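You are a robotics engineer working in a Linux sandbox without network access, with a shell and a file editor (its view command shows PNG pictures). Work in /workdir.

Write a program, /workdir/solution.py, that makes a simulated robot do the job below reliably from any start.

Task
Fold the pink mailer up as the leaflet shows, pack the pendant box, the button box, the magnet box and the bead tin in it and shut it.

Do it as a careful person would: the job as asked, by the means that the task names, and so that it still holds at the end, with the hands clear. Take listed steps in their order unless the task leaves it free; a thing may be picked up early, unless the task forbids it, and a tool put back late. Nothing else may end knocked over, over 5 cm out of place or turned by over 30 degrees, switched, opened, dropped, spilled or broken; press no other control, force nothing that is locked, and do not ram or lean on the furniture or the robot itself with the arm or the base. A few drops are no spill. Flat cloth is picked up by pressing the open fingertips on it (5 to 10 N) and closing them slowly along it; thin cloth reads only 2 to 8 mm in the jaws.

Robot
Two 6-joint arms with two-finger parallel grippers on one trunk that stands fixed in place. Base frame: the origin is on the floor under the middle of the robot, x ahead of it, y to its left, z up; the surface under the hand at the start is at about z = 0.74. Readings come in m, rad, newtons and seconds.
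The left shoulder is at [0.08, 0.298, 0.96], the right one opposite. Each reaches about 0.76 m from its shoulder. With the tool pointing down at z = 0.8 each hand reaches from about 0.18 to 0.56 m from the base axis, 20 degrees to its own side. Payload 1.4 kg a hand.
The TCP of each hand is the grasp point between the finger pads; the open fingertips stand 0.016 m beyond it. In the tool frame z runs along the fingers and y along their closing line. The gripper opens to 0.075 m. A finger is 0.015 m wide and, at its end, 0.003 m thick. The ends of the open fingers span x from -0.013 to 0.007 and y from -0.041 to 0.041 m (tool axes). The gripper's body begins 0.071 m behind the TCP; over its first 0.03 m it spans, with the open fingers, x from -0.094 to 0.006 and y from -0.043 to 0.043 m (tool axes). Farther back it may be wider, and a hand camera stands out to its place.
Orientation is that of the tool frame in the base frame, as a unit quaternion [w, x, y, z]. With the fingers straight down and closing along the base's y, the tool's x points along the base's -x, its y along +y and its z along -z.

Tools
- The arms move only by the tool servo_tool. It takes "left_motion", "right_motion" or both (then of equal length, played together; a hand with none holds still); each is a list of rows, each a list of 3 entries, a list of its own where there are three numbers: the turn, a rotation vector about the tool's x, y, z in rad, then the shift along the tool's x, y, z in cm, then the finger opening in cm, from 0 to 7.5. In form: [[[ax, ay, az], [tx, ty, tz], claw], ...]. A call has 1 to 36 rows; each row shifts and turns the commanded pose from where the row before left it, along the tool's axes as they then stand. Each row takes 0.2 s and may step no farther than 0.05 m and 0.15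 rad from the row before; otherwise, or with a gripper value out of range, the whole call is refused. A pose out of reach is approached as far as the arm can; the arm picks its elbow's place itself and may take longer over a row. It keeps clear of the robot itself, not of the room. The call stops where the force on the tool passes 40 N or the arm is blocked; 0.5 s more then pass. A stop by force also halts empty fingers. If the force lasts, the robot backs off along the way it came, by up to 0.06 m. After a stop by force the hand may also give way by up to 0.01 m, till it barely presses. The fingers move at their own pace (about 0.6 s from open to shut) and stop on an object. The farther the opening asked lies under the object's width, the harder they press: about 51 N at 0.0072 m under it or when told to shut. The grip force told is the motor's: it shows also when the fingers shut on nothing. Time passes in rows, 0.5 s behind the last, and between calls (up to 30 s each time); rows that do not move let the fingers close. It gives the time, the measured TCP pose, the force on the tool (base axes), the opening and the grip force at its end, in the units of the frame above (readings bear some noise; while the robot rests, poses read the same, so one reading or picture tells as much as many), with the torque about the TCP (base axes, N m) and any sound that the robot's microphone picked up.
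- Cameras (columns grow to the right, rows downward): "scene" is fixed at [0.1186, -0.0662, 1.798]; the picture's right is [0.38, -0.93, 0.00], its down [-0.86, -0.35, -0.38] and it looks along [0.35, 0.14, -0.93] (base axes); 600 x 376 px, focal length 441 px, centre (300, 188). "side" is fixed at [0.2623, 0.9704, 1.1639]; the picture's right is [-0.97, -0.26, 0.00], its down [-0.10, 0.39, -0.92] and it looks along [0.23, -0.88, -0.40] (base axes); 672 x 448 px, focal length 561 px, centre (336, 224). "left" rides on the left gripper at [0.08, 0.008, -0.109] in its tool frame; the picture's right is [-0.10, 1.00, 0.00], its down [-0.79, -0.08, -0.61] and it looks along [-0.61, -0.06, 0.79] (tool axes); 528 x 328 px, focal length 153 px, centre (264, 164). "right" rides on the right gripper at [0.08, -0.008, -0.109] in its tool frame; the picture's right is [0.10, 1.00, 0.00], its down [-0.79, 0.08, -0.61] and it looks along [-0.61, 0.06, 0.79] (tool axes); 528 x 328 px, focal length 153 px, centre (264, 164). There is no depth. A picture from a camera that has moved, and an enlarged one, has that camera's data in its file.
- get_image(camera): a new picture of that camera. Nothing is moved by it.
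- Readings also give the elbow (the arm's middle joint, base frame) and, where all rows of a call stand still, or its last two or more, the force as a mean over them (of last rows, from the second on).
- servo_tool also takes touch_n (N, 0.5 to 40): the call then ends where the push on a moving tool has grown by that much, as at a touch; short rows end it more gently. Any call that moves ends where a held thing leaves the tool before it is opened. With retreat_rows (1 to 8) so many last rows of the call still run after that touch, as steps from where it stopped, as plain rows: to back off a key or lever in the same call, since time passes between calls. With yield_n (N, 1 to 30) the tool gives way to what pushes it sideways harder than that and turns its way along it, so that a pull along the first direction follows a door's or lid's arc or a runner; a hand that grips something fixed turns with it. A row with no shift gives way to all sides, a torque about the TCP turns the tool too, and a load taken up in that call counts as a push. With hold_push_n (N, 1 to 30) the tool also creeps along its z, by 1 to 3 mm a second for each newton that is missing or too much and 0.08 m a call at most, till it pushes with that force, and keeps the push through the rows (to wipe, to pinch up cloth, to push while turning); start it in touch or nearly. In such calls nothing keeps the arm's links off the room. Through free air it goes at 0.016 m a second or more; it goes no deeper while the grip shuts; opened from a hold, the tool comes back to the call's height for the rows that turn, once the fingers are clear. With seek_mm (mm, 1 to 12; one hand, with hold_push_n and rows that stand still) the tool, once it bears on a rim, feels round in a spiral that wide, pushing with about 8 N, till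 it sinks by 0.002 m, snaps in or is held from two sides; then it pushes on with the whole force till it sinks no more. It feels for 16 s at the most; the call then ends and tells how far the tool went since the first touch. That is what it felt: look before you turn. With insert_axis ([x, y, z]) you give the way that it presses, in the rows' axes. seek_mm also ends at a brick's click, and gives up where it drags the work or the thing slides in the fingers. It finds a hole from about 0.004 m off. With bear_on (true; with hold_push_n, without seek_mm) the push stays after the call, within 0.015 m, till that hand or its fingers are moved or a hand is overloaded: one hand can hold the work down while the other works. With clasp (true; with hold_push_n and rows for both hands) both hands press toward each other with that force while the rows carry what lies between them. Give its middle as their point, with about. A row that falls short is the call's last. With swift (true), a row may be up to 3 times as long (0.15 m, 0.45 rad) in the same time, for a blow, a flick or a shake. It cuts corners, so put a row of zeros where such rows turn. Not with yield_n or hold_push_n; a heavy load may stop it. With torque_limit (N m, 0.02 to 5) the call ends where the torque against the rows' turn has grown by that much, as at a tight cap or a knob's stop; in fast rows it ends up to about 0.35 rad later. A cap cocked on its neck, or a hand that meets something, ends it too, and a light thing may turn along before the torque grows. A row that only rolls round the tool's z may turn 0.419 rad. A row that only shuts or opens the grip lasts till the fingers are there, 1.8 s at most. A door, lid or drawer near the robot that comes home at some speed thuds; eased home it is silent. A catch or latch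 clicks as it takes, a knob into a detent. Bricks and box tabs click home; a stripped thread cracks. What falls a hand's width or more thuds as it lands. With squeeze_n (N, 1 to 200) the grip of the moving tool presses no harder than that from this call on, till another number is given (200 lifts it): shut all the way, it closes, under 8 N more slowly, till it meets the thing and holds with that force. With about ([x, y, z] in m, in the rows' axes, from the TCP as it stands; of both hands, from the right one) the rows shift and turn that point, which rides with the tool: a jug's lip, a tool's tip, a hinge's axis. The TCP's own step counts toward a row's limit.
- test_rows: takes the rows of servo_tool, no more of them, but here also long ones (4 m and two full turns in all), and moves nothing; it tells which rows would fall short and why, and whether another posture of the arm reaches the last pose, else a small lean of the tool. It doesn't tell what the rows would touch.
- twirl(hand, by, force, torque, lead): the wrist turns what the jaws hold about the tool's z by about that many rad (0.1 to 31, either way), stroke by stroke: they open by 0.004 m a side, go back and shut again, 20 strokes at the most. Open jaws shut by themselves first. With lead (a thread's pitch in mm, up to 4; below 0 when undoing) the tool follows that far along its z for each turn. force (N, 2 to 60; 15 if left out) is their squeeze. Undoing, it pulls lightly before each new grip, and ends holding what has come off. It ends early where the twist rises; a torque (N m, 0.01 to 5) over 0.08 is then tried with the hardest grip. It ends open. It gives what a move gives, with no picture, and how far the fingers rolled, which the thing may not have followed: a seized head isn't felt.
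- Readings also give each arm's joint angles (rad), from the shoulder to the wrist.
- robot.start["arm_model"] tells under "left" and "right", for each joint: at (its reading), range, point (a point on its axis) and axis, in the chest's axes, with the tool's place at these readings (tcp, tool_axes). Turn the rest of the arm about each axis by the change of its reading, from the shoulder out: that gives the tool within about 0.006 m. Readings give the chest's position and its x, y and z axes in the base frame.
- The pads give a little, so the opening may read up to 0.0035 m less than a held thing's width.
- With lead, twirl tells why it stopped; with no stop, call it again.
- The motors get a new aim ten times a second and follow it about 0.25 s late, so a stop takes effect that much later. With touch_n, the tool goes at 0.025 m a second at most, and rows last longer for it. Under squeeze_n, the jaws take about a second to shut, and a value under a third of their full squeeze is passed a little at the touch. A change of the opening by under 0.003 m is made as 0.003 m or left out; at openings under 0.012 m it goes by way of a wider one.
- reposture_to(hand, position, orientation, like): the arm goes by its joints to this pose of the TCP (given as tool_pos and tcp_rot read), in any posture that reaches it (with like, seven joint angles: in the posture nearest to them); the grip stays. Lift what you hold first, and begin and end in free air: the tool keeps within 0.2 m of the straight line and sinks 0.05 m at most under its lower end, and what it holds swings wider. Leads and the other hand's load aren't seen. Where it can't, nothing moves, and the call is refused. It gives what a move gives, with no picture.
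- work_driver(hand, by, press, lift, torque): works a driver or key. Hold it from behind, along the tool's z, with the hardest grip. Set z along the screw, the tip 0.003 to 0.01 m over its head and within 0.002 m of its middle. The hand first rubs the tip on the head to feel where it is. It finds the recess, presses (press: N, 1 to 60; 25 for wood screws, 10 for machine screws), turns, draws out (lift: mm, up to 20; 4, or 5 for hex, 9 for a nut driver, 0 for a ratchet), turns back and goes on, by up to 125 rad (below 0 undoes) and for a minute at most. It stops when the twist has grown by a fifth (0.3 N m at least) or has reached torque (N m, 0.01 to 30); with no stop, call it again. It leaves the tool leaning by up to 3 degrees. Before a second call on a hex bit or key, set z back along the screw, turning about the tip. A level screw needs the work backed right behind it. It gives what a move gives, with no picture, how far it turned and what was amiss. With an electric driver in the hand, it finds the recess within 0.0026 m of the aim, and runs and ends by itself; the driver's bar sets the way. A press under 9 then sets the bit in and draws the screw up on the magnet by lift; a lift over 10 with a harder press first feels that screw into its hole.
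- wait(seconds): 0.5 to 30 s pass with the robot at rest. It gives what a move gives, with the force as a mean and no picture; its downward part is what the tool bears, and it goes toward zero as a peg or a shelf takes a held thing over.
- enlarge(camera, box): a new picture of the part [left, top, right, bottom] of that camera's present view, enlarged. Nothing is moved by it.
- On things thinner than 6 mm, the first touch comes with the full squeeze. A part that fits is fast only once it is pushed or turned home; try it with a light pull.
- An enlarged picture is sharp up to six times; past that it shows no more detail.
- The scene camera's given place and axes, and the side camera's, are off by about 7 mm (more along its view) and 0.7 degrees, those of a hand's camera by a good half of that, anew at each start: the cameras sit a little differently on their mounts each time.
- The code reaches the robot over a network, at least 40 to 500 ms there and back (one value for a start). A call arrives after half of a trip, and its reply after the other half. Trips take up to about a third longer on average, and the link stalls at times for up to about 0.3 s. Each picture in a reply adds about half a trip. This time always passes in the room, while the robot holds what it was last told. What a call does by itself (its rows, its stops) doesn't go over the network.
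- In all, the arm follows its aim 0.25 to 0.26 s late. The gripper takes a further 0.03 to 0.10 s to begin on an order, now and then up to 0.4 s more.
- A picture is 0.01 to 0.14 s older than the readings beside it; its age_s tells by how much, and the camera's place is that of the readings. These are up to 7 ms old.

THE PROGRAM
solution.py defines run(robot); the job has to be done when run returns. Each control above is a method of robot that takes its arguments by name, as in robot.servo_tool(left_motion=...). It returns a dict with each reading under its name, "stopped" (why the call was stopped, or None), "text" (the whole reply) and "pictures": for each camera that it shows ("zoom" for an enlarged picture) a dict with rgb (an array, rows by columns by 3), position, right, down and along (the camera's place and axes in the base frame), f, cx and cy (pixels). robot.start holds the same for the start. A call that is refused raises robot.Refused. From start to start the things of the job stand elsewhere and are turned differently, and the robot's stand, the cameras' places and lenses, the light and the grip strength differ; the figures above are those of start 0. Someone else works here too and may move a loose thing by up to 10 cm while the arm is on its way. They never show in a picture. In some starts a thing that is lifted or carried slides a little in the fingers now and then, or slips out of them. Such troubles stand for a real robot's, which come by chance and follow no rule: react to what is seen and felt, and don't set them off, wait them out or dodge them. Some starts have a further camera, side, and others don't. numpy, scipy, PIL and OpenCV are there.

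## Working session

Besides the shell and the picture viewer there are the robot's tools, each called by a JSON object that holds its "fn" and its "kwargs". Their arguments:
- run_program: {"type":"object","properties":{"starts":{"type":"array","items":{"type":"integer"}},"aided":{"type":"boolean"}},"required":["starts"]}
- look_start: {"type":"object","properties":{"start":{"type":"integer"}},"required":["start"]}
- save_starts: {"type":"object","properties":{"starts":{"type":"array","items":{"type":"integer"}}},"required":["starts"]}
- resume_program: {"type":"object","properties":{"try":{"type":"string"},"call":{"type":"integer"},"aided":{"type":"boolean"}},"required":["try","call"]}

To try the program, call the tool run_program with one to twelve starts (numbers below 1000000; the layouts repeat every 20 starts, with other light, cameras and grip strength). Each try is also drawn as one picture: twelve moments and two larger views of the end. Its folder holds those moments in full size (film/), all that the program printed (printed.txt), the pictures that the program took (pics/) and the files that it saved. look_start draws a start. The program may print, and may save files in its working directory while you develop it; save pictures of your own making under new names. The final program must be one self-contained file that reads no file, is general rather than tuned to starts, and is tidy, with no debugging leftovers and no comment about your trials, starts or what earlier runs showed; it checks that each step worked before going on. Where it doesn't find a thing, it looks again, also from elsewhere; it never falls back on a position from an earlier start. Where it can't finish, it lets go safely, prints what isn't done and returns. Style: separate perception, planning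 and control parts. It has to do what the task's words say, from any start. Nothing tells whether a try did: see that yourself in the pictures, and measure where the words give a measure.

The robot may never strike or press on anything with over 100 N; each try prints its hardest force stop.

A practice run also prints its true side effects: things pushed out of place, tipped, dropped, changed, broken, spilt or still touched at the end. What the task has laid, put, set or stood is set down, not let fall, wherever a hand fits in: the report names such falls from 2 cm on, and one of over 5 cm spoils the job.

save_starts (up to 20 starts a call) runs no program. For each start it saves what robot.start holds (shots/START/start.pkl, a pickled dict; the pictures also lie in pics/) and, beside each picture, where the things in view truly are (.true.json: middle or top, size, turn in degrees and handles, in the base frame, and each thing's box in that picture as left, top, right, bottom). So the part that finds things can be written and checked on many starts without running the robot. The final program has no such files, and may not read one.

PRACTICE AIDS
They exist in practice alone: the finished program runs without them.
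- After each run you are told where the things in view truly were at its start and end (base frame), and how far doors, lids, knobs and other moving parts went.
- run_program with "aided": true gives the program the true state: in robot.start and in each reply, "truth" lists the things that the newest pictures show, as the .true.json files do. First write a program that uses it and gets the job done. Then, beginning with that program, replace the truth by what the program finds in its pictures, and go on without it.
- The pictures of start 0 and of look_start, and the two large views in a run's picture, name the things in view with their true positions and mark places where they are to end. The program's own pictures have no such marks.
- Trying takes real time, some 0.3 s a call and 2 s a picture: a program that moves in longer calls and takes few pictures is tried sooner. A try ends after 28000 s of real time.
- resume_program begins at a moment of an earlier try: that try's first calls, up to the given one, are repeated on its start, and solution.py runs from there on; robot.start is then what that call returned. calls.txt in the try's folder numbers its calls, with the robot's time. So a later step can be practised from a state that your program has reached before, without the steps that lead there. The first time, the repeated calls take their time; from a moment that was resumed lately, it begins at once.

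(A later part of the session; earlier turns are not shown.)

```bash
cd /workdir; cat src/30_eyes.py src/35_plan.py
```

```text
class Eyes:
    """Takes the pictures, learns the errors of the cameras and the arms, and follows the mailer."""

    def __init__(self, arms):
        self.arms, self.errors = arms, arms.errors
        start = arms.robot.start["pictures"]
        self.errors["scene"] = np.zeros(6)
        self.doubt = np.diag(vec(5, 5, 8, 0.5, 0.5, 0.5, *[7, 7, 4, 0.6, 1, 1, 1.8, 1.8, 2] * 2) ** 2)
        self.whole = {"scene": View(start["scene"])}
        for hand in HANDS:
            self.whole[hand] = View(start[hand], hand, arms.as_read(hand))
            self.errors[hand + " mount"] = fit_mount([self.whole[hand]])

    def prepare(self, picture, name):
        """A view with its camera set right and the arms hidden."""
        view = View(picture, name, self.arms.as_read(name) if name in HANDS else None)
        view.camera = view.placed(self.errors)
        for hand in HANDS:
            solids = arm_solids(hand, self.arms.pose(hand))
            view.hidden |= view.silhouette(solids[8:16], 3) if hand == name else view.silhouette(solids, 10)
        return view

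    def take(self, name):
        return self.prepare(self.arms.call("get_image", camera=name)["pictures"][name], name)

    def close_up(self, points, margin=30, name="scene"):
        """An enlarged view of these points."""
        whole = self.whole[name]
        height, width = whole.hidden.shape
        camera = whole.placed(self.errors)
        if name in HANDS:
            now = self.arms.pose(name)
            camera = rigid(now.R, now.p) @ np.linalg.inv(rigid(whole.pose.R, whole.pose.p)) @ whole.given
        pixels = whole.project(np.concatenate([points + margin * vec(x, y, 0) for x in (-1, 1) for y in (-1, 1)]), camera)
        low = np.clip(pixels.min(0), 0, (width - 20, height - 20))
        high = np.clip(pixels.max(0), low + 20, (width, height))
        return self.prepare(self.arms.call("enlarge", camera=name, box=np.r_[low, high].astype(int).tolist())["pictures"]["zoom"], name)

    def views(self, box, hands=HANDS):
        return [self.close_up(outline_points(box.panel_frames()))] + [self.take(hand) for hand in hands]

    def find_flat(self, box=None):
        """The flat blank, or None. Each sight of it also tells more about the errors."""
        for guess in (box, None) if box else (None,):
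            guess = guess or search_blank(self.take("scene"))
            views = self.views(guess)
            fit = Fit(guess, views, self.errors, {"x": 25, "y": 25, "yaw": 5}, self.doubt).refine((30, 20, 14, 10, 6, 4, 2.5, 2.5))
            seen(self, fit)
            if fit.score() > 0.5:
                self.errors.update({name: fit.errors[name] for name in ("scene",) + HANDS})
                self.doubt = fit.covariance[:len(self.doubt), :len(self.doubt)]
                return fit.box
        return None

    def follow(self, box, spread):
        views = self.views(box)
        fit = Fit(box, views, self.errors, {"x": 10, "y": 10, "yaw": 3, **spread}).refine((20, 14, 10, 6, 4, 2.5, 2.5))
        seen(self, fit)
        return fit.box

    def identify(self, near, reach=20, camera="scene", z=TABLE + ITEM_HEIGHT):
        """The item that lies within reach of a place, or None."""
        view = self.close_up(vec(*near, z)[None], reach + 50, camera)
        fits = [fit_item(view, name, near, reach, z) for name in ITEMS]
        seen_item(self, view, fits)
        best = max(fits, key=lambda item: item.score)
        return best if best.score > 0.55 else None

    def scan_table(self, box):
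        """A map of the table, and the items that show on it."""
        view = self.take("scene")
        table, items = TableMap(view, box), {}
        for spot in table.spots:
            near = view.on_plane(view.project(vec(*spot, TABLE)), TABLE + ITEM_HEIGHT)[:2]
            item = table.front < near[0] < 830 and self.identify(near)
            if item and item.score > items.get(item.name, item._replace(score=0)).score:
                items[item.name] = item
        return table, items


# ----------------------------------------------------------------------------
# Planning: where a hand has to be, for a mailer in a given state. Places and
# directions are written in the mailer's frame.
# ----------------------------------------------------------------------------

FRONTWARD = (0, -1, 0)


def offset(box, pose, by, w=None):
    return shifted(pose, box.direction(by), w)


def backed(pose, distance, w=None):
    """The pose drawn back along the fingers."""
    return shifted(pose, -distance * pose.R[:, 2], w)


def at_rest(box, hand):
    s = SIDE[hand]
    return box.tool((s * 250, -20, 170), (-s * 0.1, 0.35, -1), (s, -0.7, 0))


def pinning(box, hand, x, y, lean, forward):
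    """Shut fingers on the flat card, leaning toward the hand's own side."""
    return box.tool((x, y, BOARD), (-SIDE[hand] * tan(lean), tan(forward), -1), FRONTWARD)


def on_handle(box, w=0.0, slope=0.0):
    """The left hand astride the creased inner wall, with the blank raised by slope about its right end."""
    pose = box.tool((-216, 24, BOARD / 2), (1, 0, 0), FRONTWARD, w, panel="left inner")
    return moved(nudge(np.r_[0, 0, 0, box.direction((0, slope, 0))], box.world((INNER_EDGE, 0, 0))), pose)


def on_ear(box, wall, angle, bend, w=0.0, lower=None):
    """The right hand astride an ear that is bent against its wall. lower: the gap to the finger beneath."""
    side, skew, y = (1, 15, 88) if wall == "back" else (-1, 28, 98)
    ear = f"right {wall} ear"
    tip = (101, side * y, BOARD / 2 + (0 if lower is None else w / 2 - lower))
    return box.folded({wall: angle, ear: bend}).tool(tip, (-cos(skew), -side * sin(skew), 0), FRONTWARD, w, panel=ear)


def behind_back_wall(box, a):
    """The right hand's shut fingers behind the lid, and from 130 degrees on behind the wall itself. Also the lever."""
    r = np.interp(a, (100, 118, 132), (198, 150, 66))
    gap = max(4.5, 27 * cos(a) + 6 * sin(a))
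    tip = (np.interp(a, (70, 100), (30, -10)), FRONT + r * cos(a) + gap * sin(a), max(BOARD / 2 + r * sin(a) - gap * cos(a), 10))
    return box.tool(tip, (np.interp(a, (100, 135), (-1, -0.6)), np.interp(a, (90, 125, 145), (0.25, -0.35, -0.25)), -0.7), FRONTWARD), r


def before_front_wall(box, a, tilt=30.0):
    """The right hand's shut fingers against the front wall: its edge rides up their flank, then their tip pushes."""
    if a < 90 - tilt:
        y, z = -FRONT - WALL * cos(a) + 22 * sin(tilt) - 8 * cos(tilt), WALL * sin(a) - 22 * cos(tilt) - 8 * sin(tilt)
    else:
        r = np.interp(a, (70, 100), (56, 65))
        y, z = -FRONT - r * cos(a) - 4.5 * sin(a), BOARD / 2 + r * sin(a) - 4.5 * cos(a)
    return box.tool((-45, y, max(z, 8)), (-0.25, tan(tilt), -1), (1, 0, 0))


def on_front_wall(box, hand, w=0.0, a=88.0, x=62.0, lean=30.0):
    """A hand astride the upright front wall."""
    s = SIDE[hand]
    return box.folded({"front": a}).tool((s * x, -RIM + 34, BOARD / 2), (-s * sin(lean), cos(lean), 0), (s, 0, 0), w, panel="front")


def ear_point(box, hand, wall, a, gap, height):
    """A point just outside an ear that is folded by a, in the mailer's frame."""
    ear = f"{hand} {wall} ear"
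    flat = (SIDE[hand] * (EAR_FOLD + 35), (FRONT + height) * (1 if wall == "back" else -1), BOARD / 2 - gap)
    return box.local(apply(box.folded({ear: a}).panel_frames()[ear], flat))


def under_wing(box, hand, a, gap=6.0):
    """Shut fingers that come in from the side, below the lid's wing, to start a back ear."""
    s, swing = SIDE[hand], np.interp(a, (0, 50, 100), (0, 12, 35))
    return box.tool(ear_point(box, hand, "back", a, gap, 14), (-s * cos(swing), sin(swing), -tan(45)), (-s * sin(swing), -cos(swing), 0))


def outside_ear(box, hand, wall, a, gap=0.0):
    """Shut fingers that come from above and push an ear round."""
    s = SIDE[hand]
    forward = 24 if wall == "back" else np.interp(a, (0, 140), (14, -4))
    tip = ear_point(box, hand, wall, a, gap + np.interp(a, (0, 90, 150), (5, 7, 5)), 13 if wall == "back" else 18)
    return box.tool(tip, (-s * tan(38), tan(forward), -1), (s, 0, 0))


def on_back_ear(box, hand, angle):
    """A hand astride a folded back ear, with the back wall at this angle."""
    s, ear = SIDE[hand], hand + " back ear"
    tip = (s * (EAR_FOLD + 33), FRONT + 50, BOARD / 2)
    return box.folded({"back": angle, ear: 90}).tool(tip, (-s * sin(38), -cos(38), 0), (s, 0, 0), panel=ear)


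def with_side(box, hand, outer, fold):
    """The mailer with an outer wall raised, and the two folds above it bent by fold in all."""
    top = np.interp(fold, (0, 100, 180), (0, 25, 90))
    return box.folded({hand + " outer": outer, hand + " top": top, hand + " inner": fold - top})


def on_inner(box, hand, outer, fold, w=0.0):
    """A hand astride the free edge of an inner wall."""
    s = SIDE[hand]
    return with_side(box, hand, outer, fold).tool((s * 216, -12, BOARD / 2), (-s, 0.36, 0), FRONTWARD, w, panel=hand + " inner")


def scooping(box, hand, outer):
    """An open hand with one fingertip on the outer wall. The other finger turns the inner wall over."""
    s = SIDE[hand]
    lean, forward, w, y = (np.interp(outer, (45, 90), values) for values in ((58, 27), (10, 27), (62, 67), (-10, 4)))
    tip = (s * (SIDE_FOLD + 56 * cos(outer) + 3 * sin(outer)), y, BOARD / 2 + 56 * sin(outer) - 3 * cos(outer))
    return box.tool(tip, (-s * tan(lean), tan(forward) / cos(lean), -1), FRONTWARD, w, -s)


def squeezing(box, hand, fold):
    """One finger on the upright outer wall, the other on the inner wall as that comes down."""
    s, lean = SIDE[hand], np.interp(fold, (90, 110, 180), (25, 22, 0))
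    flat = (s * (INNER_FOLD + 54), 9, -np.interp(fold, (90, 160), (2.5, 0)))
    tip = box.local(apply(with_side(box, hand, 90, fold).panel_frames()[hand + " inner"], flat))
    return box.tool(tip, (-s * tan(lean), tan(29), -1), FRONTWARD, (SIDE_FOLD + 2 - s * tip[0]) / cos(lean), s)


def on_side_wall(box, hand, w=0.0, y=-8.0, forward=26.0, z=38.0):
    """A hand astride a finished side wall."""
    return box.tool((SIDE[hand] * EAR_FOLD, y, z), (0, tan(forward), -1), FRONTWARD, w)


def over_side_wall(box, hand, w, z, roll=0.0):
    """A hand astride a rolled side wall, leaning so that its palm can bear on the top. roll turns the fingertips outward."""
    s = SIDE[hand]
    return moved(nudge(np.r_[0, 0, 0, box.direction((0, -s * roll, 0))], box.world((s * EAR_FOLD, 0, 81))), on_side_wall(box, hand, w, 13, 32, z))


def on_tuck(box, hand, w=0.0):
    """A hand astride a corner of the tuck flap."""
    s, lean = SIDE[hand], max(72 - box.folds["back"] - box.folds["lid"] - box.folds["tuck"], 0)
    tip, pointing, camera = (s * 40, TUCK_FOLD + 42, BOARD / 2), (-s * cos(20), -sin(20) * cos(lean), -sin(20) * sin(lean)), (0, -cos(lean), -sin(lean))
    return box.tool(tip, pointing, camera, w, panel="tuck")


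def round_wing(box, hand, a, behind=0.0):
    """One finger behind the lid, the other on a wing that is folded by a."""
    s, reach, gap = SIDE[hand], 46, np.interp(a, (0, 90, 160), (4.5, 2.5, 1.5))
    out, ahead = reach * cos(a) + gap * sin(a), BOARD / 2 + reach * sin(a) - gap * cos(a)
    return box.tool((s * (WING_FOLD + out), 184, ahead - behind), (-s, -0.45, 0), (0, -1, 0), max(ahead + 1, 0), s, panel="lid")


def on_rim(box, hand):
    """Shut fingers on top of a side wall, clear of the lid and its wings."""
    s = SIDE[hand]
    return box.tool((s * 78.5, -18, 81), (-s * tan(33), tan(15), -1), FRONTWARD)


def over_ridge(box, hand, tilt, gap=0.0):
    """One finger on the tuck flap and the other behind the lid."""
    s, frames = SIDE[hand], box.panel_frames()
    front = box.local(apply(frames["tuck"], (s * 25, TUCK_FOLD + 46, -1 - gap)))
    to_lid = np.linalg.inv(frames["lid"]) @ box.frame()
    w = -(apply(to_lid, front)[2] + 1 + gap) / (to_lid[2, :3] @ vec(0, cos(tilt), sin(tilt)))
    return box.tool(front, (-s * tan(32), sin(tilt), -cos(tilt)), (s, 0, 0), np.clip(w, 40, 74), s)


def on_lid(box, hand, tilt, w, back=34.0):
    """The rear finger on the lid, this far from the tuck's fold."""
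    s = SIDE[hand]
    tip = box.local(apply(box.panel_frames()["lid"], (s * 25, TUCK_FOLD - back, -1)))
    return box.tool(tip, (-s * tan(32), sin(tilt), -cos(tilt)), (s, 0, 0), w, -s)


def with_lid(box, lid, tuck):
    return box.folded({"back": 89, "lid": lid, "tuck": tuck})


# ---- the things to pack. These places are in the base frame.

LEAN = 26.0  # with which the wedge of the fingers fits between the front wall and the lid
HOVER = 50.0
LOOKOUTS = ((230, 500, 200, 0, 0, 30), (260, 110, 150, 25, 0, 70), (420, 460, 170, 0, 10, 0))


def over_table(hand, x, y, z, lean, forward, roll):
    """An open hand, y to its own side and z over the table, that leans to that side and has its camera rolled to it."""
    s = SIDE[hand]
    return Pose(vec(x, -s * y, TABLE + z), axes((tan(forward), s * tan(lean), -1), (-cos(roll), -s * sin(roll), 0)), 75.0)


def on_item(xy, heading, lean, z=TABLE + 3.5, w=75.0):
    """A hand that points down and toward the heading, with its fingertips either side of an item."""
    ahead = vec(cos(heading), sin(heading), 0)
    R = axes(ahead * sin(lean) - UP * cos(lean), -ahead)
    return Pose(vec(*xy, z) - R @ FINGERTIP, R, w)


def bearing(hand, xy):
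    return np.degrees(np.arctan2(*(xy - shoulder(hand)[:2])[::-1]))


def grasps(hand, item, others, leans):
    """The ways to take an item, as heading, lean and width, the handiest first."""
    outward, ways = bearing(hand, item.xy), []
    for k in range(12 if item.name == "bead tin" else 4):
        heading = wrap(outward + 30 * k if item.name == "bead tin" else item.yaw + 90 * k)
        width = ITEMS[item.name][1 - k % 2]
        for lean in leans:
            pose = on_item(item.xy, heading, lean)
            leeway = min(joints_for(hand, shifted(pose, z * UP))[1] for z in (0, HOVER))
            gap = min([np.linalg.norm(fingertip(pose, finger)[:2] - other.xy) for finger in (1, -1) for other in others] + [50])
            if leeway > 3:
                cost = abs(wrap(heading - outward)) / 45 + (width - 44) / 16 + abs(lean - LEAN) / 15 + max(13 - leeway, 0) / 5 + (50 - gap) / 4
                ways.append((cost, heading, lean, width))
    return [way[1:] for way in sorted(ways)]


def slide_stages(start, goal, count):
    """The flat blank on its way, turning about its hub."""
    stages = []
    for share in np.linspace(0, 1, count):
        yaw = start.yaw + share * wrap(goal.yaw - start.yaw)
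        hub = start.world(HUB) + share * (goal.world(HUB) - start.world(HUB))
        stages.append(Mailer(hub - turn(yaw * UP) @ HUB, yaw, start.folds))
    return stages


def next_stroke(box, goal):
    """As far toward the goal as the hands can turn the blank at one go."""
    swing = wrap(goal.yaw - box.yaw)
    yaw = box.yaw + swing / np.ceil(abs(swing) / 50 + 1e-6)
    return Mailer(goal.world(HUB) - turn(yaw * UP) @ HUB, yaw, box.folds)


def finger_spot(hand, stages, edge):
    """The point of the blank by which a hand best drags it through these stages."""
    grid = np.stack(np.meshgrid(np.arange(-230, 231, 10.0), np.arange(-120, 291, 10.0)), -1).reshape(-1, 2)
    spots = vec(*[(*p, BOARD) for p in grid if any(cv2.pointPolygonTest(panel.outline.astype(np.float32), tuple(p), True) > 11 for panel in PANELS.values())])
    places = np.array([stage.world(spots) for stage in stages])
    ideal = np.array([(min(stage.world(HUB)[0], 400), stage.world(HUB)[1] - 150 * SIDE[hand]) for stage in stages])
    awkward = np.linalg.norm(places[..., :2] - ideal[:, None], axis=-1) + 4 * np.maximum(max(edge + 30, 280) - places[..., 0], 0)
    return spots[awkward.max(0).argmin()]


def clearance(table, box, goal):
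    """For each cell of the map, its distance from where the mailer passes or the hands work on it."""
    used = (np.abs(table.y) < 315).astype(np.uint8)
    for _ in range(4):
        for stage in slide_stages(box, next_stroke(box, goal), 12):
            for corners in stage.corners():
                cv2.fillPoly(used, [np.transpose(table.cells(corners[:, :2])[::-1]).astype(np.int32)], 1)
        box = stage
    return ndimage.distance_transform_edt(used == 0) * table.cell


def parking_spot(table, clear, hand, others):
    """A bare place at the hand's side, out of the mailer's way."""
    def distance(xy):
        return np.linalg.norm(table.places - xy, axis=-1)

    bare = table.shown & ~table.taken | np.any([distance(spot) < 50 for spot in table.spots], 0)
    room = np.min([ndimage.distance_transform_edt(bare) * table.cell - 50, clear - 60] + [distance(other.xy) - 105 for other in others], 0)
    return table.places[np.unravel_index((distance((440, -380 * SIDE[hand])) + 10 * np.maximum(-room, 0)).argmin(), room.shape)]
```

```bash
cd /workdir; cat src/40_arms.py src/50_moves.py src/55_pack.py src/80_job.py
```

```text
# ----------------------------------------------------------------------------
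# Control
# ----------------------------------------------------------------------------

ROW_TIME, ROW_SHIFT, ROW_TURN, CALL_ROWS = 0.2, 48.0, 8.3, 36
ITEM_SQUEEZE, FULL_SQUEEZE = 25, 200


def as_rows(way):
    return [[np.radians(turn_between(a.R, b.R)).tolist(), (a.R.T @ (b.p - a.p) / 10).tolist(), float(np.clip(b.w / 10, 0, 7.5))]
            for a, b in zip(way, way[1:])]


class Arms:
    """Moves the hands through poses. These are true poses, as far as the arms' errors are known."""

    def __init__(self, robot):
        self.robot, self.reading, self.heard = robot, robot.start, ""
        self.errors = {hand: np.zeros(9) for hand in HANDS}
        self.told = {hand: self.as_read(hand) for hand in HANDS}

    def call(self, name, **arguments):
        reply = getattr(self.robot, name)(**arguments)
        if "left_tool_pos" in reply:
            self.reading = reply
        self.heard += " ".join(re.findall(r"heard: .*", reply["text"]))
        return reply

    def as_read(self, hand):
        w, x, y, z = self.reading[hand + "_tcp_rot"]
        return Pose(1000 * vec(*self.reading[hand + "_tool_pos"]), Rotation.from_quat([x, y, z, w]).as_matrix(),
                    1000 * self.reading[hand + "_grip_width"])

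    def to_true(self, hand, pose):
        return moved(misreading(hand, joints_for(hand, pose)[0], self.errors[hand]), pose)

    def to_told(self, hand, pose):
        errors = self.errors[hand]
        q = joints_for(hand, shifted(pose, -errors[:3]))[0] - errors[3:]
        return moved(np.linalg.inv(misreading(hand, q, errors)), pose)

    def pose(self, hand):
        return self.to_true(hand, self.as_read(hand))

    def aim(self, hand):
        return self.to_true(hand, self.told[hand])

    def tip(self, hand, finger=0):
        return fingertip(self.pose(hand), finger)

    def force(self, hand):
        return vec(*self.reading[hand + "_contact_force"])

    def lag(self, hand):
        """From where the fingertip is to where it was told to be."""
        return fingertip(self.aim(hand)) - self.tip(hand)

    def wait(self, seconds):
        self.call("wait", seconds=seconds)

    def move(self, ways, speed=200.0, spin=40.0, carrying=False, may_stop=False, **options):
        """Takes each hand through its list of poses, in step. Gives the reason of a stop, which fails unless it may stop.

        The robot stops when a thing leaves the fingers. Unless they are carrying it, the move then goes on."""
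        count = max(map(len, ways.values()))
        ahead = [{hand: self.to_told(hand, way[min(i, len(way) - 1)]) for hand, way in ways.items()} for i in range(count)]
        for _ in range(30):
            rows = [{hand: self.told[hand] for hand in ways}]
            for goal in ahead:
                legs = {hand: (rows[-1][hand], goal[hand]) for hand in ways}
                count = max(max(np.linalg.norm(b.p - a.p) / min(speed * ROW_TIME, ROW_SHIFT),
                                np.linalg.norm(turn_between(a.R, b.R)) / min(spin * ROW_TIME, ROW_TURN)) for a, b in legs.values())
                count = max(1, int(np.ceil(count - 1e-3)))
                rows += [{hand: between(a, b, (k + 1) / count) for hand, (a, b) in legs.items()} for k in range(count)]
            stopped, last = self.play(rows[:CALL_ROWS + 1], options)
            ahead = rows[last + (not stopped):]
            if not ahead or stopped and (carrying or "left the tool" not in stopped):
                break
        if stopped and not may_stop:
            raise Failure("a move was stopped: " + stopped)
        return stopped

    def play(self, rows, options):
        """One call. Gives the reason of a stop, and the last row that was begun."""
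        ways = {hand: [row[hand] for row in rows] for hand in rows[0]}
        reply = self.call("servo_tool", **{hand + "_motion": as_rows(way) for hand, way in ways.items()}, **options)
        short = re.search(r"hand out of reach.*", reply["text"])
        stopped = reply["stopped"] or (short and short.group(0))
        row = re.search(r"row (\d+)", stopped or "")
        last = min(int(row.group(1)), len(rows) - 1) if row else len(rows) - 1
        for hand, way in ways.items():
            a, b, now = way[last - 1], way[last], self.as_read(hand)
            step = b.p - a.p
            if "now the measured one" in (stopped or "") or hand + " hand out of reach" in reply["text"]:
                self.told[hand] = now._replace(w=b.w)
            elif stopped and step @ step > 1e-6:
                self.told[hand] = b._replace(p=a.p + step * ((now.p - a.p) @ step) / (step @ step))
            else:
                self.told[hand] = b
        return stopped, last

    def can_go(self, hand, *poses):
        """Whether the arm would get through these poses, by the robot's own test."""
        way = [self.told[hand]] + [self.to_told(hand, pose) for pose in poses]
        way = way[:1] + [between(a, b, share) for a, b in zip(way, way[1:]) for share in (0.25, 0.5, 0.75, 1)]
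        return "fall short" not in self.call("test_rows", **{hand + "_motion": as_rows(way)})["text"]

    def go(self, hand, *poses, **options):
        return self.move({hand: list(poses)}, **options)

    def shift(self, hand, by, w=None, **options):
        return self.go(hand, shifted(self.aim(hand), by, w), **options)

    def settle(self, hand, pose, finger=0, rounds=2, limit=12.0):
        """Adds to the command what the arm gives under its load, so that the fingertip gets to the pose."""
        for _ in range(rounds):
            miss = fingertip(pose, finger) - self.tip(hand, finger)
            if np.linalg.norm(miss) < 1.5:
                break
            self.shift(hand, miss * min(1.0, limit / np.linalg.norm(miss)), speed=60)


class Moves:
    """The moves that several steps share. Places and directions are given in the mailer's frame."""

    def __init__(self, robot):
        self.arms = Arms(robot)
        self.eyes = Eyes(self.arms)
        self.box = self.table = None
        self.items = {}

    def exerting(self, hand, pose, force, finger=0):
        return loaded(hand, pose, self.box.direction(force), finger)

    def rest(self, *hands):
        self.arms.move({hand: [at_rest(self.box, hand)] for hand in hands or HANDS})

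    def look(self, **spread):
        self.box = self.eyes.follow(self.box, {name.replace("_", " "): value for name, value in spread.items()})

    def pin(self, hand, x, y, lean, forward=0, force=(0, 0, -24), above=80):
        """Presses the card to the table with shut fingers."""
        pose = pinning(self.box, hand, x, y, lean, forward)
        self.arms.go(hand, shifted(pose, above * UP), shifted(pose, 12 * UP))
        self.arms.go(hand, pose, self.exerting(hand, pose, force), speed=60)
        say(self, "pin", hand)

    def grip(self, hand, pose, w=44.0, depth=50.0):
        """Comes in along the open fingers and shuts them."""
        self.arms.go(hand, shifted(backed(pose, depth + 5, w), 40 * UP), backed(pose, depth, w), backed(pose, 0, w))
        self.arms.go(hand, pose, squeeze_n=FULL_SQUEEZE)
        say(self, "gripped", hand)

    def let_go(self, hand, w=36.0, depth=45.0):
        pose = self.arms.pose(hand)
        self.arms.go(hand, backed(pose, 0, w))
        self.arms.go(hand, backed(pose, depth, w), shifted(backed(pose, depth + 5, w), 45 * UP))

    def lift_off(self, *hands, height=110):
        poses = {hand: self.arms.pose(hand)._replace(w=self.arms.aim(hand).w) for hand in hands}
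        self.arms.move({hand: [shifted(pose, 3 * UP), shifted(pose, height * UP)] for hand, pose in poses.items()})

    def slide(self, goal, press=6.0):
        """Drags the flat blank to a new place with a fingertip of each hand."""
        arms, start = self.arms, self.box
        steps = 2 + int(max(abs(wrap(goal.yaw - start.yaw)) / 12, np.linalg.norm(goal.origin - start.origin) / 45))
        stages = slide_stages(start, goal, steps)
        spots = {hand: finger_spot(hand, stages, self.table.front) for hand in HANDS}
        ways = {hand: [Pose(stage.world(spots[hand]), axes((0.1, 0.33 * s, -1), (-1, 0, 0)), 0.0) for stage in stages]
                for hand, s in SIDE.items()}
        ways = {hand: [shifted(pose, -pose.R @ FINGERTIP) for pose in way] for hand, way in ways.items()}
        arms.move({hand: [shifted(way[0], 100 * UP), shifted(way[0], 12 * UP)] for hand, way in ways.items()})
        arms.move({hand: [loaded(hand, way[0], -press / 2 * UP)] for hand, way in ways.items()}, speed=50)
        say(self, "slide down", *HANDS)
        bias = {hand: -1.5 * UP for hand in HANDS}
        for k in list(range(1, steps)) + [steps - 1] * 2:
            misses = {hand: (fingertip(way[k]) - arms.tip(hand)) * (1, 1, 0) for hand, way in ways.items()}
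            if k == steps - 1 and max(map(np.linalg.norm, misses.values())) < 4:
                break
            poses = {}
            for hand, way in ways.items():
                bias[hand] = bias[hand] + np.clip((arms.force(hand)[2] - press - 2) / 3.5, -2, 2) * UP
                poses[hand] = [loaded(hand, shifted(way[k], bias[hand] + 2 * UP), press * (0.7 * unit(way[k].p - way[k - 1].p) - UP))]
            arms.move(poses, speed=100)
            for hand, way in ways.items():
                bias[hand] = bias[hand] + np.clip(0.7 * (fingertip(way[k]) - arms.tip(hand)), -10, 10) * (1, 1, 0)
            self.box = stages[k]
            say(self, "slid", *HANDS)
        self.box = stages[-1]
        self.lift_off(*HANDS)


class Packing(Moves):
    """Finds the items, puts them aside and stacks them in the mailer."""

    def find_items(self, *names):
        """Looks over the table, with the arms out of the way, till all of these have been seen."""
        missing = set(names)
        for lookout in LOOKOUTS:
            self.arms.move({hand: [over_table(hand, *lookout)] for hand in HANDS})
            table, items = self.eyes.scan_table(self.box)
            self.table = self.table or table
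            self.items.update(items)
            missing -= set(items)
            if not missing:
                return
        raise Failure("could not find the " + " or the ".join(sorted(missing)))

    def others(self, name):
        return [item for item in self.items.values() if item.name != name]

    def reach_for(self, hand, item, leans):
        """Brings the open hand over an item. Gives the grasp, or None if there is none."""
        for heading, lean, width in grasps(hand, item, self.others(item.name), leans):
            pose = on_item(item.xy, heading, lean)
            way = [shifted(pose, z * UP) for z in (HOVER + 60, HOVER)]
            if self.arms.can_go(hand, *way, pose, shifted(pose, (-8, 0, -2))):
                self.arms.go(hand, *way)
                return heading, lean, width
        return None

    def drag_nearer(self, hand, item):
        """Pulls an item that no grasp reaches toward the middle of the hand's range, with a fingertip on its top."""
        arms, s = self.arms, SIDE[hand]
        outward = turn(bearing(hand, item.xy) * UP)
        pull = 60 * unit(vec(430, -330 * s, 0) - (*item.xy, 0))
        for lean in (20, 0, 35, 50):
            R = outward @ axes((sin(lean), 0, -cos(lean)), (0, -s, 0))
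            pose = Pose(vec(*item.xy, TABLE + ITEM_HEIGHT) + pull / 8 - R @ FINGERTIP, R, 0.0)
            way = [shifted(pose, 60 * UP), shifted(pose, 10 * UP)]
            if arms.can_go(hand, *way, pose, shifted(pose, pull)):
                arms.go(hand, *way)
                arms.go(hand, loaded(hand, pose, -5 * UP), loaded(hand, shifted(pose, pull), pull / 30 - 5 * UP), speed=50)
                say(self, "dragged", hand)
                self.lift_off(hand)
                return
        raise Failure("the %s lies out of reach" % item.name)

    def pick(self, name, leans):
        """Takes an item, where the hand's own camera shows it. Gives the hand and the grasp, or None if it needs other leans."""
        arms = self.arms
        for _ in range(6):
            item = self.items[name]
            hand = "left" if item.xy[1] > 0 else "right"
            grasp = self.reach_for(hand, item, leans)
            if not grasp and len(leans) == 1:
                return None
            if grasp:
                seen = self.eyes.identify(item.xy, 25, hand)
                if seen and seen.name == name:
                    self.items[name] = seen
                    heading, lean, width = grasp
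                    swing = 0 if name == "bead tin" else wrap(seen.yaw - item.yaw, 90 if name == "magnet box" else 180)
                    if abs(swing) > 12 or np.linalg.norm(seen.xy - item.xy) > 12:
                        continue
                    if self.close_on(hand, on_item(seen.xy, heading + swing, lean), width):
                        return hand, heading + swing, lean, width
                arms.shift(hand, 80 * UP)
            else:
                self.drag_nearer(hand, item)
            self.find_items(name)
        raise Failure("could not take hold of the " + name)

    def close_on(self, hand, pose, width):
        arms = self.arms
        arms.go(hand, shifted(pose, 22 * UP))
        arms.settle(hand, shifted(pose, 22 * UP))
        stopped = arms.shift(hand, -22 * UP, touch_n=10, may_stop=True)
        say(self, "down", hand)
        if not stopped or arms.tip(hand)[2] < TABLE + 8:
            arms.shift(hand, 0 * UP, w=0, squeeze_n=ITEM_SQUEEZE)
            say(self, "closed on %d" % width, hand)
            if self.holds(hand, width):
                return True
        arms.shift(hand, 0 * UP, w=75)
        arms.shift(hand, HOVER * UP)
        return False

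    def holds(self, hand, width):
        return -5 < self.arms.as_read(hand).w - width < 3

    def bring(self, hand, width, *poses, **options):
        """Carries the item through these poses. Tells whether it is still in the fingers."""
        stopped = self.arms.go(hand, *poses, carrying=True, may_stop=True, **options)
        say(self, "brought", hand)
        if stopped and "left the tool" not in stopped and "touch_n" not in options:
            raise Failure("a move was stopped: " + stopped)
        return self.holds(hand, width) and "left the tool" not in (stopped or "")

    def release(self, hand, width, height):
        w = min(width + 12, 75)
        self.arms.go(hand, self.arms.pose(hand)._replace(w=w))
        self.arms.shift(hand, height * UP, speed=150)

    def park(self, name, clear):
        """Sets an item down at the side, where it is out of the way and easy to take."""
        arms = self.arms
        for _ in range(4):
            hand, heading, lean, width = self.pick(name, (LEAN, 32, 38, 13, 0, -7))
            item, z = self.items[name], arms.tip(hand)[2]
            spot = parking_spot(self.table, clear, hand, self.others(name))
            swing = wrap(bearing(hand, spot) - bearing(hand, item.xy))
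            for swing in (swing, 0, -heading):
                way = [on_item(xy, heading + a, lean, z + up, 0) for xy, a, up in ((item.xy, 0, 28), (spot, swing, 28), (spot, swing, 6), (spot, swing, -2))]
                if arms.can_go(hand, *way):
                    break
            done = self.bring(hand, width, *way[:3], speed=150) and self.bring(hand, width, way[3], touch_n=5)
            self.release(hand, width, 100)
            if done:
                self.items[name] = item._replace(xy=spot, yaw=item.yaw + swing)
                return
            self.find_items(name)
        raise Failure("could not put the %s aside" % name)


class Job(Closing):
    def survey(self):
        """Looks at the flat blank from several postures, which shows the errors of arms and cameras."""
        stations = ((330, 300, 170, 5, 0, 0), (420, 250, 90, 35, 10, 0), (300, 130, 110, 5, 25, 70), (450, 130, 120, 15, 0, 80),
                    (320, 200, 70, 20, 15, 20))
        for station in stations:
            self.arms.move({hand: [over_table(hand, *station)] for hand in HANDS})
            self.box = self.eyes.find_flat(self.box)

    def first_place(self):
        """Where the flat blank is worked on: on the table, and short of what stands behind."""
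        return Mailer((min(max(335, self.table.front + 50), self.table.back - 318), 0, TABLE), -90)

    def clear_table(self):
        self.find_items(*ITEMS)
        log("table", self.table.front, self.table.back)
        clear = clearance(self.table, self.box, self.first_place())
        for name in ITEMS:
            if clear[self.table.cells(self.items[name].xy)] < 50:
                self.park(name, clear)
                hand = "left" if self.items[name].xy[1] > 0 else "right"

    def place_blank(self):
        goal = self.first_place()
        for _ in range(9):
            self.arms.move({hand: [at_rest(goal, hand)] for hand in HANDS})
            self.box = self.eyes.find_flat(self.box)
            if np.linalg.norm(self.box.origin - goal.origin) < 10 and abs(wrap(self.box.yaw - goal.yaw)) < 3:
                return
            self.slide(next_stroke(self.box, goal))
        raise Failure("could not slide the blank into place")
```

```bash
cd /workdir; cat src/60_fold.py src/70_close.py
```

```text
class Folding(Packing):
    """Steps 1 to 5 of the leaflet."""

    def crease_side(self, hand, y, forward=0.0, goal=95.0, push=8.0, w=50.0):
        """Lifts the flat inner wall by the friction of one finger's pad against its edge, and so creases its fold."""
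        arms, s, radius = self.arms, SIDE[hand], 77.5
        finger = -s

        def at(out, up, inward=0.0, upward=0.0, lean=12.0):
            pose = self.box.tool((s * out, y, up), (-s * tan(lean), tan(forward), -1), FRONTWARD, w, finger)
            return self.exerting(hand, pose, (-s * inward, 0, upward), finger)

        arms.go(hand, at(INNER_EDGE + 14, 100), at(INNER_EDGE + 14, 10))
        arms.go(hand, at(INNER_EDGE + 12, 0), at(INNER_EDGE + 12, 0, 0, -8), speed=50)
        table = self.box.local(arms.tip(hand, finger))[2]
        say(self, "table %.1f" % table, (hand, finger))
        arms.go(hand, at(INNER_EDGE + 10, table, 2, -3), at(INNER_EDGE - 2, table, 3, -3), at(INNER_EDGE - 2, table, 6, -4), speed=50)
        edge = s * self.box.local(arms.tip(hand, finger))[0]
        say(self, "edge %.1f" % edge, (hand, finger))

        def lifted(a):
            along, across = np.interp(a, (0, 15, 35, 45, 60, 95), (push, 14, 14, 8, 5, 3)), 1.8 * min(1, a / 20)
            return at(edge - radius * (1 - cos(a)), table + radius * sin(a),
                      along * cos(a) + across * sin(a), across * cos(a) - along * sin(a), np.interp(a, (0, 25, 45, 95), (12, 2, 2, 22)))

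        arms.go(hand, at(edge, table, 0.8 * push, -5), at(edge, table, push, -2), *[lifted(a) for a in (2, 5, 10, 20, 30)], speed=70)
        say(self, "lift 30", (hand, finger))
        arms.go(hand, lifted(36), lifted(42), speed=60)
        say(self, "lift 42", (hand, finger), OTHER[hand])
        arms.go(hand, *[lifted(a) for a in np.linspace(50, goal, 6)], speed=80)
        arms.wait(2)
        say(self, "creased", (hand, finger))
        arms.go(hand, at(225, 85, lean=24), at(255, 130, lean=20))
        self.box.folds.update({hand + " top": 7, hand + " inner": 31})

    def carry(self, x):
        self.box = Mailer((x, 0, TABLE), -90, self.box.folds)
        self.arms.go("left", on_handle(self.box), speed=100)
        say(self, "carried", "left")

    def crease_by_ear(self, wall, goal, bend=45.0, slope=17.0):
        """The left hand lifts the blank, so that the right one can pinch an ear and turn the wall up by it."""
        arms, box = self.arms, self.box
        ready = offset(box, on_ear(box, wall, 0, bend, 50, 6), (6, 0, 0))
        aside = offset(box, ready, (50, 0, 8))
        arms.move({"left": [on_handle(box), on_handle(box, 0, slope)], "right": [shifted(aside, 110 * UP), shifted(aside, 60 * UP)]})
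        tipped(self, slope)
        arms.go("right", aside, ready, speed=100)
        say(self, "astride", "left", "right")
        moving(self, wall)
        tipped(self, 0)
        arms.move({"left": [on_handle(box)], "right": [on_ear(box, wall, 0, bend, 50, 2)]}, speed=120)
        arms.go("right", *[on_ear(box, wall, 0, bend, w, 2) for w in (40, 30, 20, 10)], on_ear(box, wall, 0, bend), squeeze_n=FULL_SQUEEZE)
        arms.wait(0.5)
        say(self, "ear held", "left", "right")
        arms.go("right", *[shifted(on_ear(box, wall, a, bend), -UP) for a in np.linspace(0, goal, 9)[1:]], speed=100)
        arms.wait(3)
        say(self, wall + " creased", "left", "right")
        rest = (goal - 15) * 0.62
        arms.go("right", on_ear(box, wall, rest + 15, bend), on_ear(box, wall, rest + 4, bend - 12), speed=100)
        self.let_go("right", depth=38)
        box.folds.update({wall: rest - 3, f"right {wall} ear": 0.7 * (bend - 15)})
        moving(self)

    def raise_back(self, goal=147.0):
        arms, box = self.arms, self.box

        def at(a, torque=0.0):
            pose, lever = behind_back_wall(box, a)
            return self.exerting("right", pose, torque / lever * vec(0, -sin(a), cos(a)))

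        start = box.folds["back"]
        self.pin("left", -145, 0, 28)
        under = at(start - 8)
        arms.go("right", offset(box, under, (150, -60, 50)), offset(box, under, (120, 0, 0)), under)
        moving(self, "back")
        arms.go("right", *[at(a, 250) for a in (start + 5, 45, 60, 70, 80, 90, 100, 110, 118, 125, 132)], speed=120)
        say(self, "back 132", "right")
        arms.go("right", at(140, 350), at(goal, 600), speed=50)
        say(self, "back", "right")
        arms.settle("right", at(goal))
        arms.wait(4)
        say(self, "dwelt", "right", "left")
        arms.go("right", *[at(a) for a in (132, 125, 118, 105, 90, 75)], offset(box, at(75), (200, 0, 0)))
        box.folds.update({"back": 85, "right back ear": 0})
        moving(self)
        self.lift_off("left")
        self.rest()

    def raise_front(self, goal=151.0):
        arms, box = self.arms, self.box

        def at(a, force=0.0):
            return self.exerting("right", before_front_wall(box, a), force * vec(0, sin(a), cos(a)))

        start = box.folds["front"]
        self.pin("left", -145, 0, 28)
        arms.go("right", offset(box, at(start), (0, -10, 100)), offset(box, at(start), (0, -18, 25)), offset(box, at(start), (0, -14, 0)))
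        moving(self, "front")
        for angles in (np.linspace(start, 70, 4), (80, 90, 105, 120, 132)):
            arms.go("right", *[at(a, 4) for a in angles], speed=80)
            say(self, "front %d" % angles[-1], "right")
        arms.go("right", at(140, 5), at(goal, 9), speed=50)
        say(self, "front", "right")
        arms.settle("right", at(goal))
        arms.wait(4)
        say(self, "dwelt", "right", "left")
        arms.go("right", *[at(a) for a in (130, 110, 90, 75)], offset(box, at(75), (0, -10, 80)))
        box.folds.update({"front": 85, "right front ear": 0})
        moving(self)

    def push_round(self, hand, pose_at, angles, force=2.0, dwell=4.0):
        """Takes a fingertip along an arc against a fold, and stays at its end while the fold takes a set."""
        arms = self.arms
        along = [unit(fingertip(pose_at(a + 1)) - fingertip(pose_at(a))) for a in angles]
        arms.go(hand, *[loaded(hand, pose_at(a), force * way) for a, way in zip(angles, along)], speed=70)
        say(self, "pushed to %d" % angles[-1], hand)
        arms.settle(hand, pose_at(angles[-1]))
        arms.wait(dwell)
        say(self, "dwelt", hand, OTHER[hand])

    def start_back_ear(self, hand, goal=105.0):
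        arms, box, s = self.arms, self.box, SIDE[hand]
        start = box.folds[hand + " back ear"]
        behind = under_wing(box, hand, start, 22)
        arms.go(hand, offset(box, behind, (s * 65, 0, 100)), offset(box, behind, (s * 60, 0, 20)), behind)
        moving(self, hand + " back ear")
        self.push_round(hand, lambda a: under_wing(box, hand, a), np.linspace(start, goal, 7), dwell=2)
        clear = under_wing(box, hand, 45, 12)
        arms.go(hand, under_wing(box, hand, 75), clear, offset(box, clear, (s * 45, 0, 25)), offset(box, clear, (s * 60, -20, 80)))
        box.folds[hand + " back ear"] = 56
        moving(self)

    def fold_ear(self, hand, wall, goal=150.0):
        arms, box, s = self.arms, self.box, SIDE[hand]
        ear = f"{hand} {wall} ear"
        start = box.folds[ear]
        ready = outside_ear(box, hand, wall, start, 13)
        arms.go(hand, offset(box, backed(ready, 80), (0, 0, 30)), backed(ready, 70), ready)
        moving(self, ear)
        self.push_round(hand, lambda a: outside_ear(box, hand, wall, a), np.linspace(start, goal, 2 + int((goal - start) / 18)))
        clear = outside_ear(box, hand, wall, 85, 10)
        arms.go(hand, *[outside_ear(box, hand, wall, a) for a in (130, 110, 95)], clear, backed(clear, 80), speed=120)
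        box.folds[ear] = 89
        moving(self)

    def hold(self, hand):
        """Takes the mailer by a finished side wall, or else by the front wall."""
        box = self.box
        self.held = on_side_wall(box, hand, 0, 12, 46) if box.folds[hand + " inner"] > 80 else on_front_wall(box, hand)
        if np.linalg.norm(self.arms.tip(hand) - fingertip(self.held)) > 15:
            self.grip(hand, self.held)
        else:
            self.arms.go(hand, self.held._replace(w=self.arms.aim(hand).w), self.held)
        miss = self.arms.tip(hand) - fingertip(self.held)
        self.held_at = box.local(self.arms.tip(hand) - self.held.R[:, 1] * (miss @ self.held.R[:, 1]))
        self.track(hand)

    def track(self, holder):
        """The mailer goes with the hand that holds it."""
        self.box.origin[:2] += (self.arms.tip(holder) - self.box.world(self.held_at))[:2]

    def against_hold(self, hand, poses, forces, finger=0, **options):
        """Takes a hand through poses in which it exerts these forces, while the other hand bears them."""
        forces = np.broadcast_to(forces, (len(poses), 3))
        return self.arms.move({hand: [self.exerting(hand, pose, force, finger) for pose, force in zip(poses, forces)],
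                               OTHER[hand]: [self.exerting(OTHER[hand], self.held, -force) for force in forces]}, **options)

    def right_back_wall(self, hand, goal=92.0, w=44.0):
        """Turns the back wall upright by a folded ear, and keeps hold of that."""
        arms, box = self.arms, self.box
        start = box.folds["back"]
        self.grip(hand, on_back_ear(box, hand, start), w)
        moving(self, "back")
        arms.go(hand, *[on_back_ear(box, hand, a) for a in np.linspace(start, goal, 4)[1:]], speed=60)
        arms.settle(hand, on_back_ear(box, hand, goal))
        say(self, "upright", hand, OTHER[hand])
        box.folds.update({"back": goal, hand + " back ear": 90})
        moving(self)

    def crease_outer(self, hand, goal=78.0):
        """Turns the outer wall up by the creased inner one."""
        arms, box, s = self.arms, self.box, SIDE[hand]
        fold = box.folds[hand + " top"] + box.folds[hand + " inner"]
        self.grip(hand, on_inner(box, hand, 0, fold))
        moving(self, hand + " outer")
        angles = np.linspace(0, goal, 8)[1:]
        self.against_hold(hand, [on_inner(box, hand, a, 34 - a / 6) for a in angles], [1.5 * vec(-s * sin(a), 0, cos(a)) for a in angles], speed=120)
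        arms.wait(3)
        say(self, "outer creased", hand, OTHER[hand])
        self.against_hold(hand, [on_inner(box, hand, a, 34 - a / 6) for a in (66, 55, 44)], (0, 0, 0), speed=120)
        self.let_go(hand, depth=35)
        say(self, "let go", hand)
        box.folds.update(with_side(box, hand, 41, 27).folds)
        moving(self)

    def roll_side(self, hand):
        """Raises the outer wall, turns the inner one over the ears, and squeezes the two together."""
        arms, box, s = self.arms, self.box, SIDE[hand]
        self.hold(OTHER[hand])
        self.crease_outer(hand)
        ready = offset(box, scooping(box, hand, 42), (s * 100, 0, 0))
        arms.go(hand, offset(box, ready, (0, 0, 60)), ready)
        moving(self, hand + " outer")
        self.against_hold(hand, [scooping(box, hand, 42)], (-s * 1.5, 0, 0), -s, speed=100)
        say(self, "scoop", (hand, -s), OTHER[hand])
        self.against_hold(hand, [scooping(box, hand, a) for a in (52, 62, 72, 81, 90)], [(-s * f, 0, 0) for f in (2, 2.5, 3, 3.5, 4)], -s, speed=70)
        say(self, "scooped", (hand, -s), OTHER[hand])
        self.track(OTHER[hand])
        self.against_hold(hand, [squeezing(box, hand, fold) for fold in (95, 105, 120, 135, 150, 160)], (-s * 3, 0, 0), -s, speed=70)
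        self.track(OTHER[hand])
        self.against_hold(hand, [over_side_wall(box, hand, w, z) for w, z in ((26, 27), (16, 24))], (-s * 1, 0, 0), speed=60)
        self.track(OTHER[hand])
        say(self, "rolled", hand, OTHER[hand])
        box.folds.update(with_side(box, hand, 90, 180).folds)
        moving(self)

    def lock_side(self, hand):
        """Squeezes the rolled wall lightly, which brings its tab over the slot, and presses it down with the palm."""
        arms, box = self.arms, self.box

        def pressing(force, roll, w=0.0):
            return loaded(hand, over_side_wall(box, hand, w, 9, roll), -force * UP, point=PALM)

        arms.heard = ""
        for squeeze, roll in ((5, 2), (8, 3), (3, 5)):
            arms.go(hand, over_side_wall(box, hand, 16, 18, roll), speed=40)
            arms.go(hand, over_side_wall(box, hand, 0, 18, roll), squeeze_n=squeeze, may_stop=True)
            arms.wait(0.5)
            say(self, "closed", hand, OTHER[hand])
            for force in (2, 8, 14, 19, 23):
                stopped = arms.go(hand, pressing(force, roll), speed=40, may_stop=True)
                say(self, "press %s" % force, hand)
                if stopped or "click" in arms.heard:
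                    break
            arms.go(hand, pressing(0, 0), over_side_wall(box, hand, 16, 13), speed=80, squeeze_n=FULL_SQUEEZE)
            arms.go(hand, over_side_wall(box, hand, 16, 22), speed=40)
            say(self, "eased", hand)
            if "click" in arms.heard:
                return
        raise Failure("the tab of the %s wall did not click home" % hand)


class Closing(Folding):
    """Steps 6 and 7 of the leaflet."""

    def move_box(self, x):
        self.hold("left")
        self.box = Mailer((x, 0, TABLE), -90, self.box.folds)
        self.held = on_side_wall(self.box, "left", 0, 12, 46)
        self.arms.go("left", self.held, speed=100)
        self.arms.settle("left", self.held)

    def fold_wing(self, hand, goal=163.0):
        """Sweeps a wing round with one finger, by opening and shutting the hand, while the other finger backs the lid."""
        arms, box = self.arms, self.box
        start = box.folds[hand + " wing"]
        ready = round_wing(box, hand, start, 14)
        arms.go(hand, offset(box, backed(ready, 65), (0, -40, 0)), backed(ready, 45), ready)
        moving(self, hand + " wing")
        for angles in (np.linspace(start, 90, 7), np.linspace(105, goal, 5)):
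            arms.go(hand, *[round_wing(box, hand, a) for a in angles], speed=50)
            say(self, "wing %d" % angles[-1], (hand, SIDE[hand]), OTHER[hand])
        arms.wait(4)
        say(self, "dwelt", hand)
        clear = round_wing(box, hand, 80)
        arms.go(hand, *[round_wing(box, hand, a) for a in (145, 125, 105)], clear, backed(clear, 60), speed=100)
        box.folds[hand + " wing"] = 98
        moving(self)

    def press_rim(self, hand, force=14):
        pose = on_rim(self.box, hand)
        self.arms.go(hand, shifted(backed(pose, 70), 20 * UP), shifted(pose, 10 * UP))
        self.arms.settle(hand, shifted(pose, 10 * UP))
        self.arms.go(hand, pose, loaded(hand, pose, -force * UP), speed=50)
        say(self, "rim", hand)

    def fold_tuck(self, hand, goal=101.0):
        arms, box = self.arms, self.box
        now = box.folds["lid"], box.folds["tuck"]
        moving(self, "back")
        arms.go(hand, *[on_tuck(with_lid(box, *folds), hand) for folds in np.linspace(now, (-20, goal), 8)[1:]], speed=100)
        arms.wait(4)
        say(self, "tuck", hand, OTHER[hand])
        arms.go(hand, *[on_tuck(with_lid(box, *folds), hand) for folds in ((-12, 80), (-5, 62))], speed=100)
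        self.let_go(hand, depth=45)
        box.folds.update({"lid": -3, "tuck": 57})
        moving(self)

    def shut_lid(self, hand):
        """Squeezes the tuck toward the lid till its tip has passed behind the front wall, then presses the lid down."""
        arms, box = self.arms, self.box
        ready = over_ridge(box, hand, 8, 12)
        arms.go(hand, offset(box, backed(ready, 40), (0, -10, 15)), ready)
        moving(self, "back")
        states = [(box.folds["lid"], box.folds["tuck"], 8), (2, 85, 2), (10, 107, -2), (36, 109, 15), (59, 108, 30)]
        for first, last in zip(states, states[1:]):
            arms.go(hand, *[over_ridge(with_lid(box, lid, tuck), hand, tilt) for lid, tuck, tilt in np.linspace(first, last, 4)[1:]], speed=60)
            say(self, "ridge %s" % (last,), (hand, SIDE[hand]), OTHER[hand])

        def pressing(lid, tilt, w, force):
            return self.exerting(hand, on_lid(with_lid(box, lid, 90), hand, tilt, w), force * vec(0, -cos(lid), -sin(lid)), -SIDE[hand])

        for state in ((62, 27, 56, 2), (66, 20, 65, 3), (70, 12, 74, 3), (77, 4, 74, 4), (84, -2, 74, 4), (90, -8, 74, 4), (90, -8, 74, 8)):
            arms.go(hand, pressing(*state), speed=50)
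            say(self, "down %s" % (state,), (hand, -SIDE[hand]))
        arms.wait(4)
        say(self, "pressed", (hand, -SIDE[hand]))
        box.folds.update({"lid": 90, "tuck": 90})
        self.lift_off(*HANDS, height=70)
        self.rest()
```

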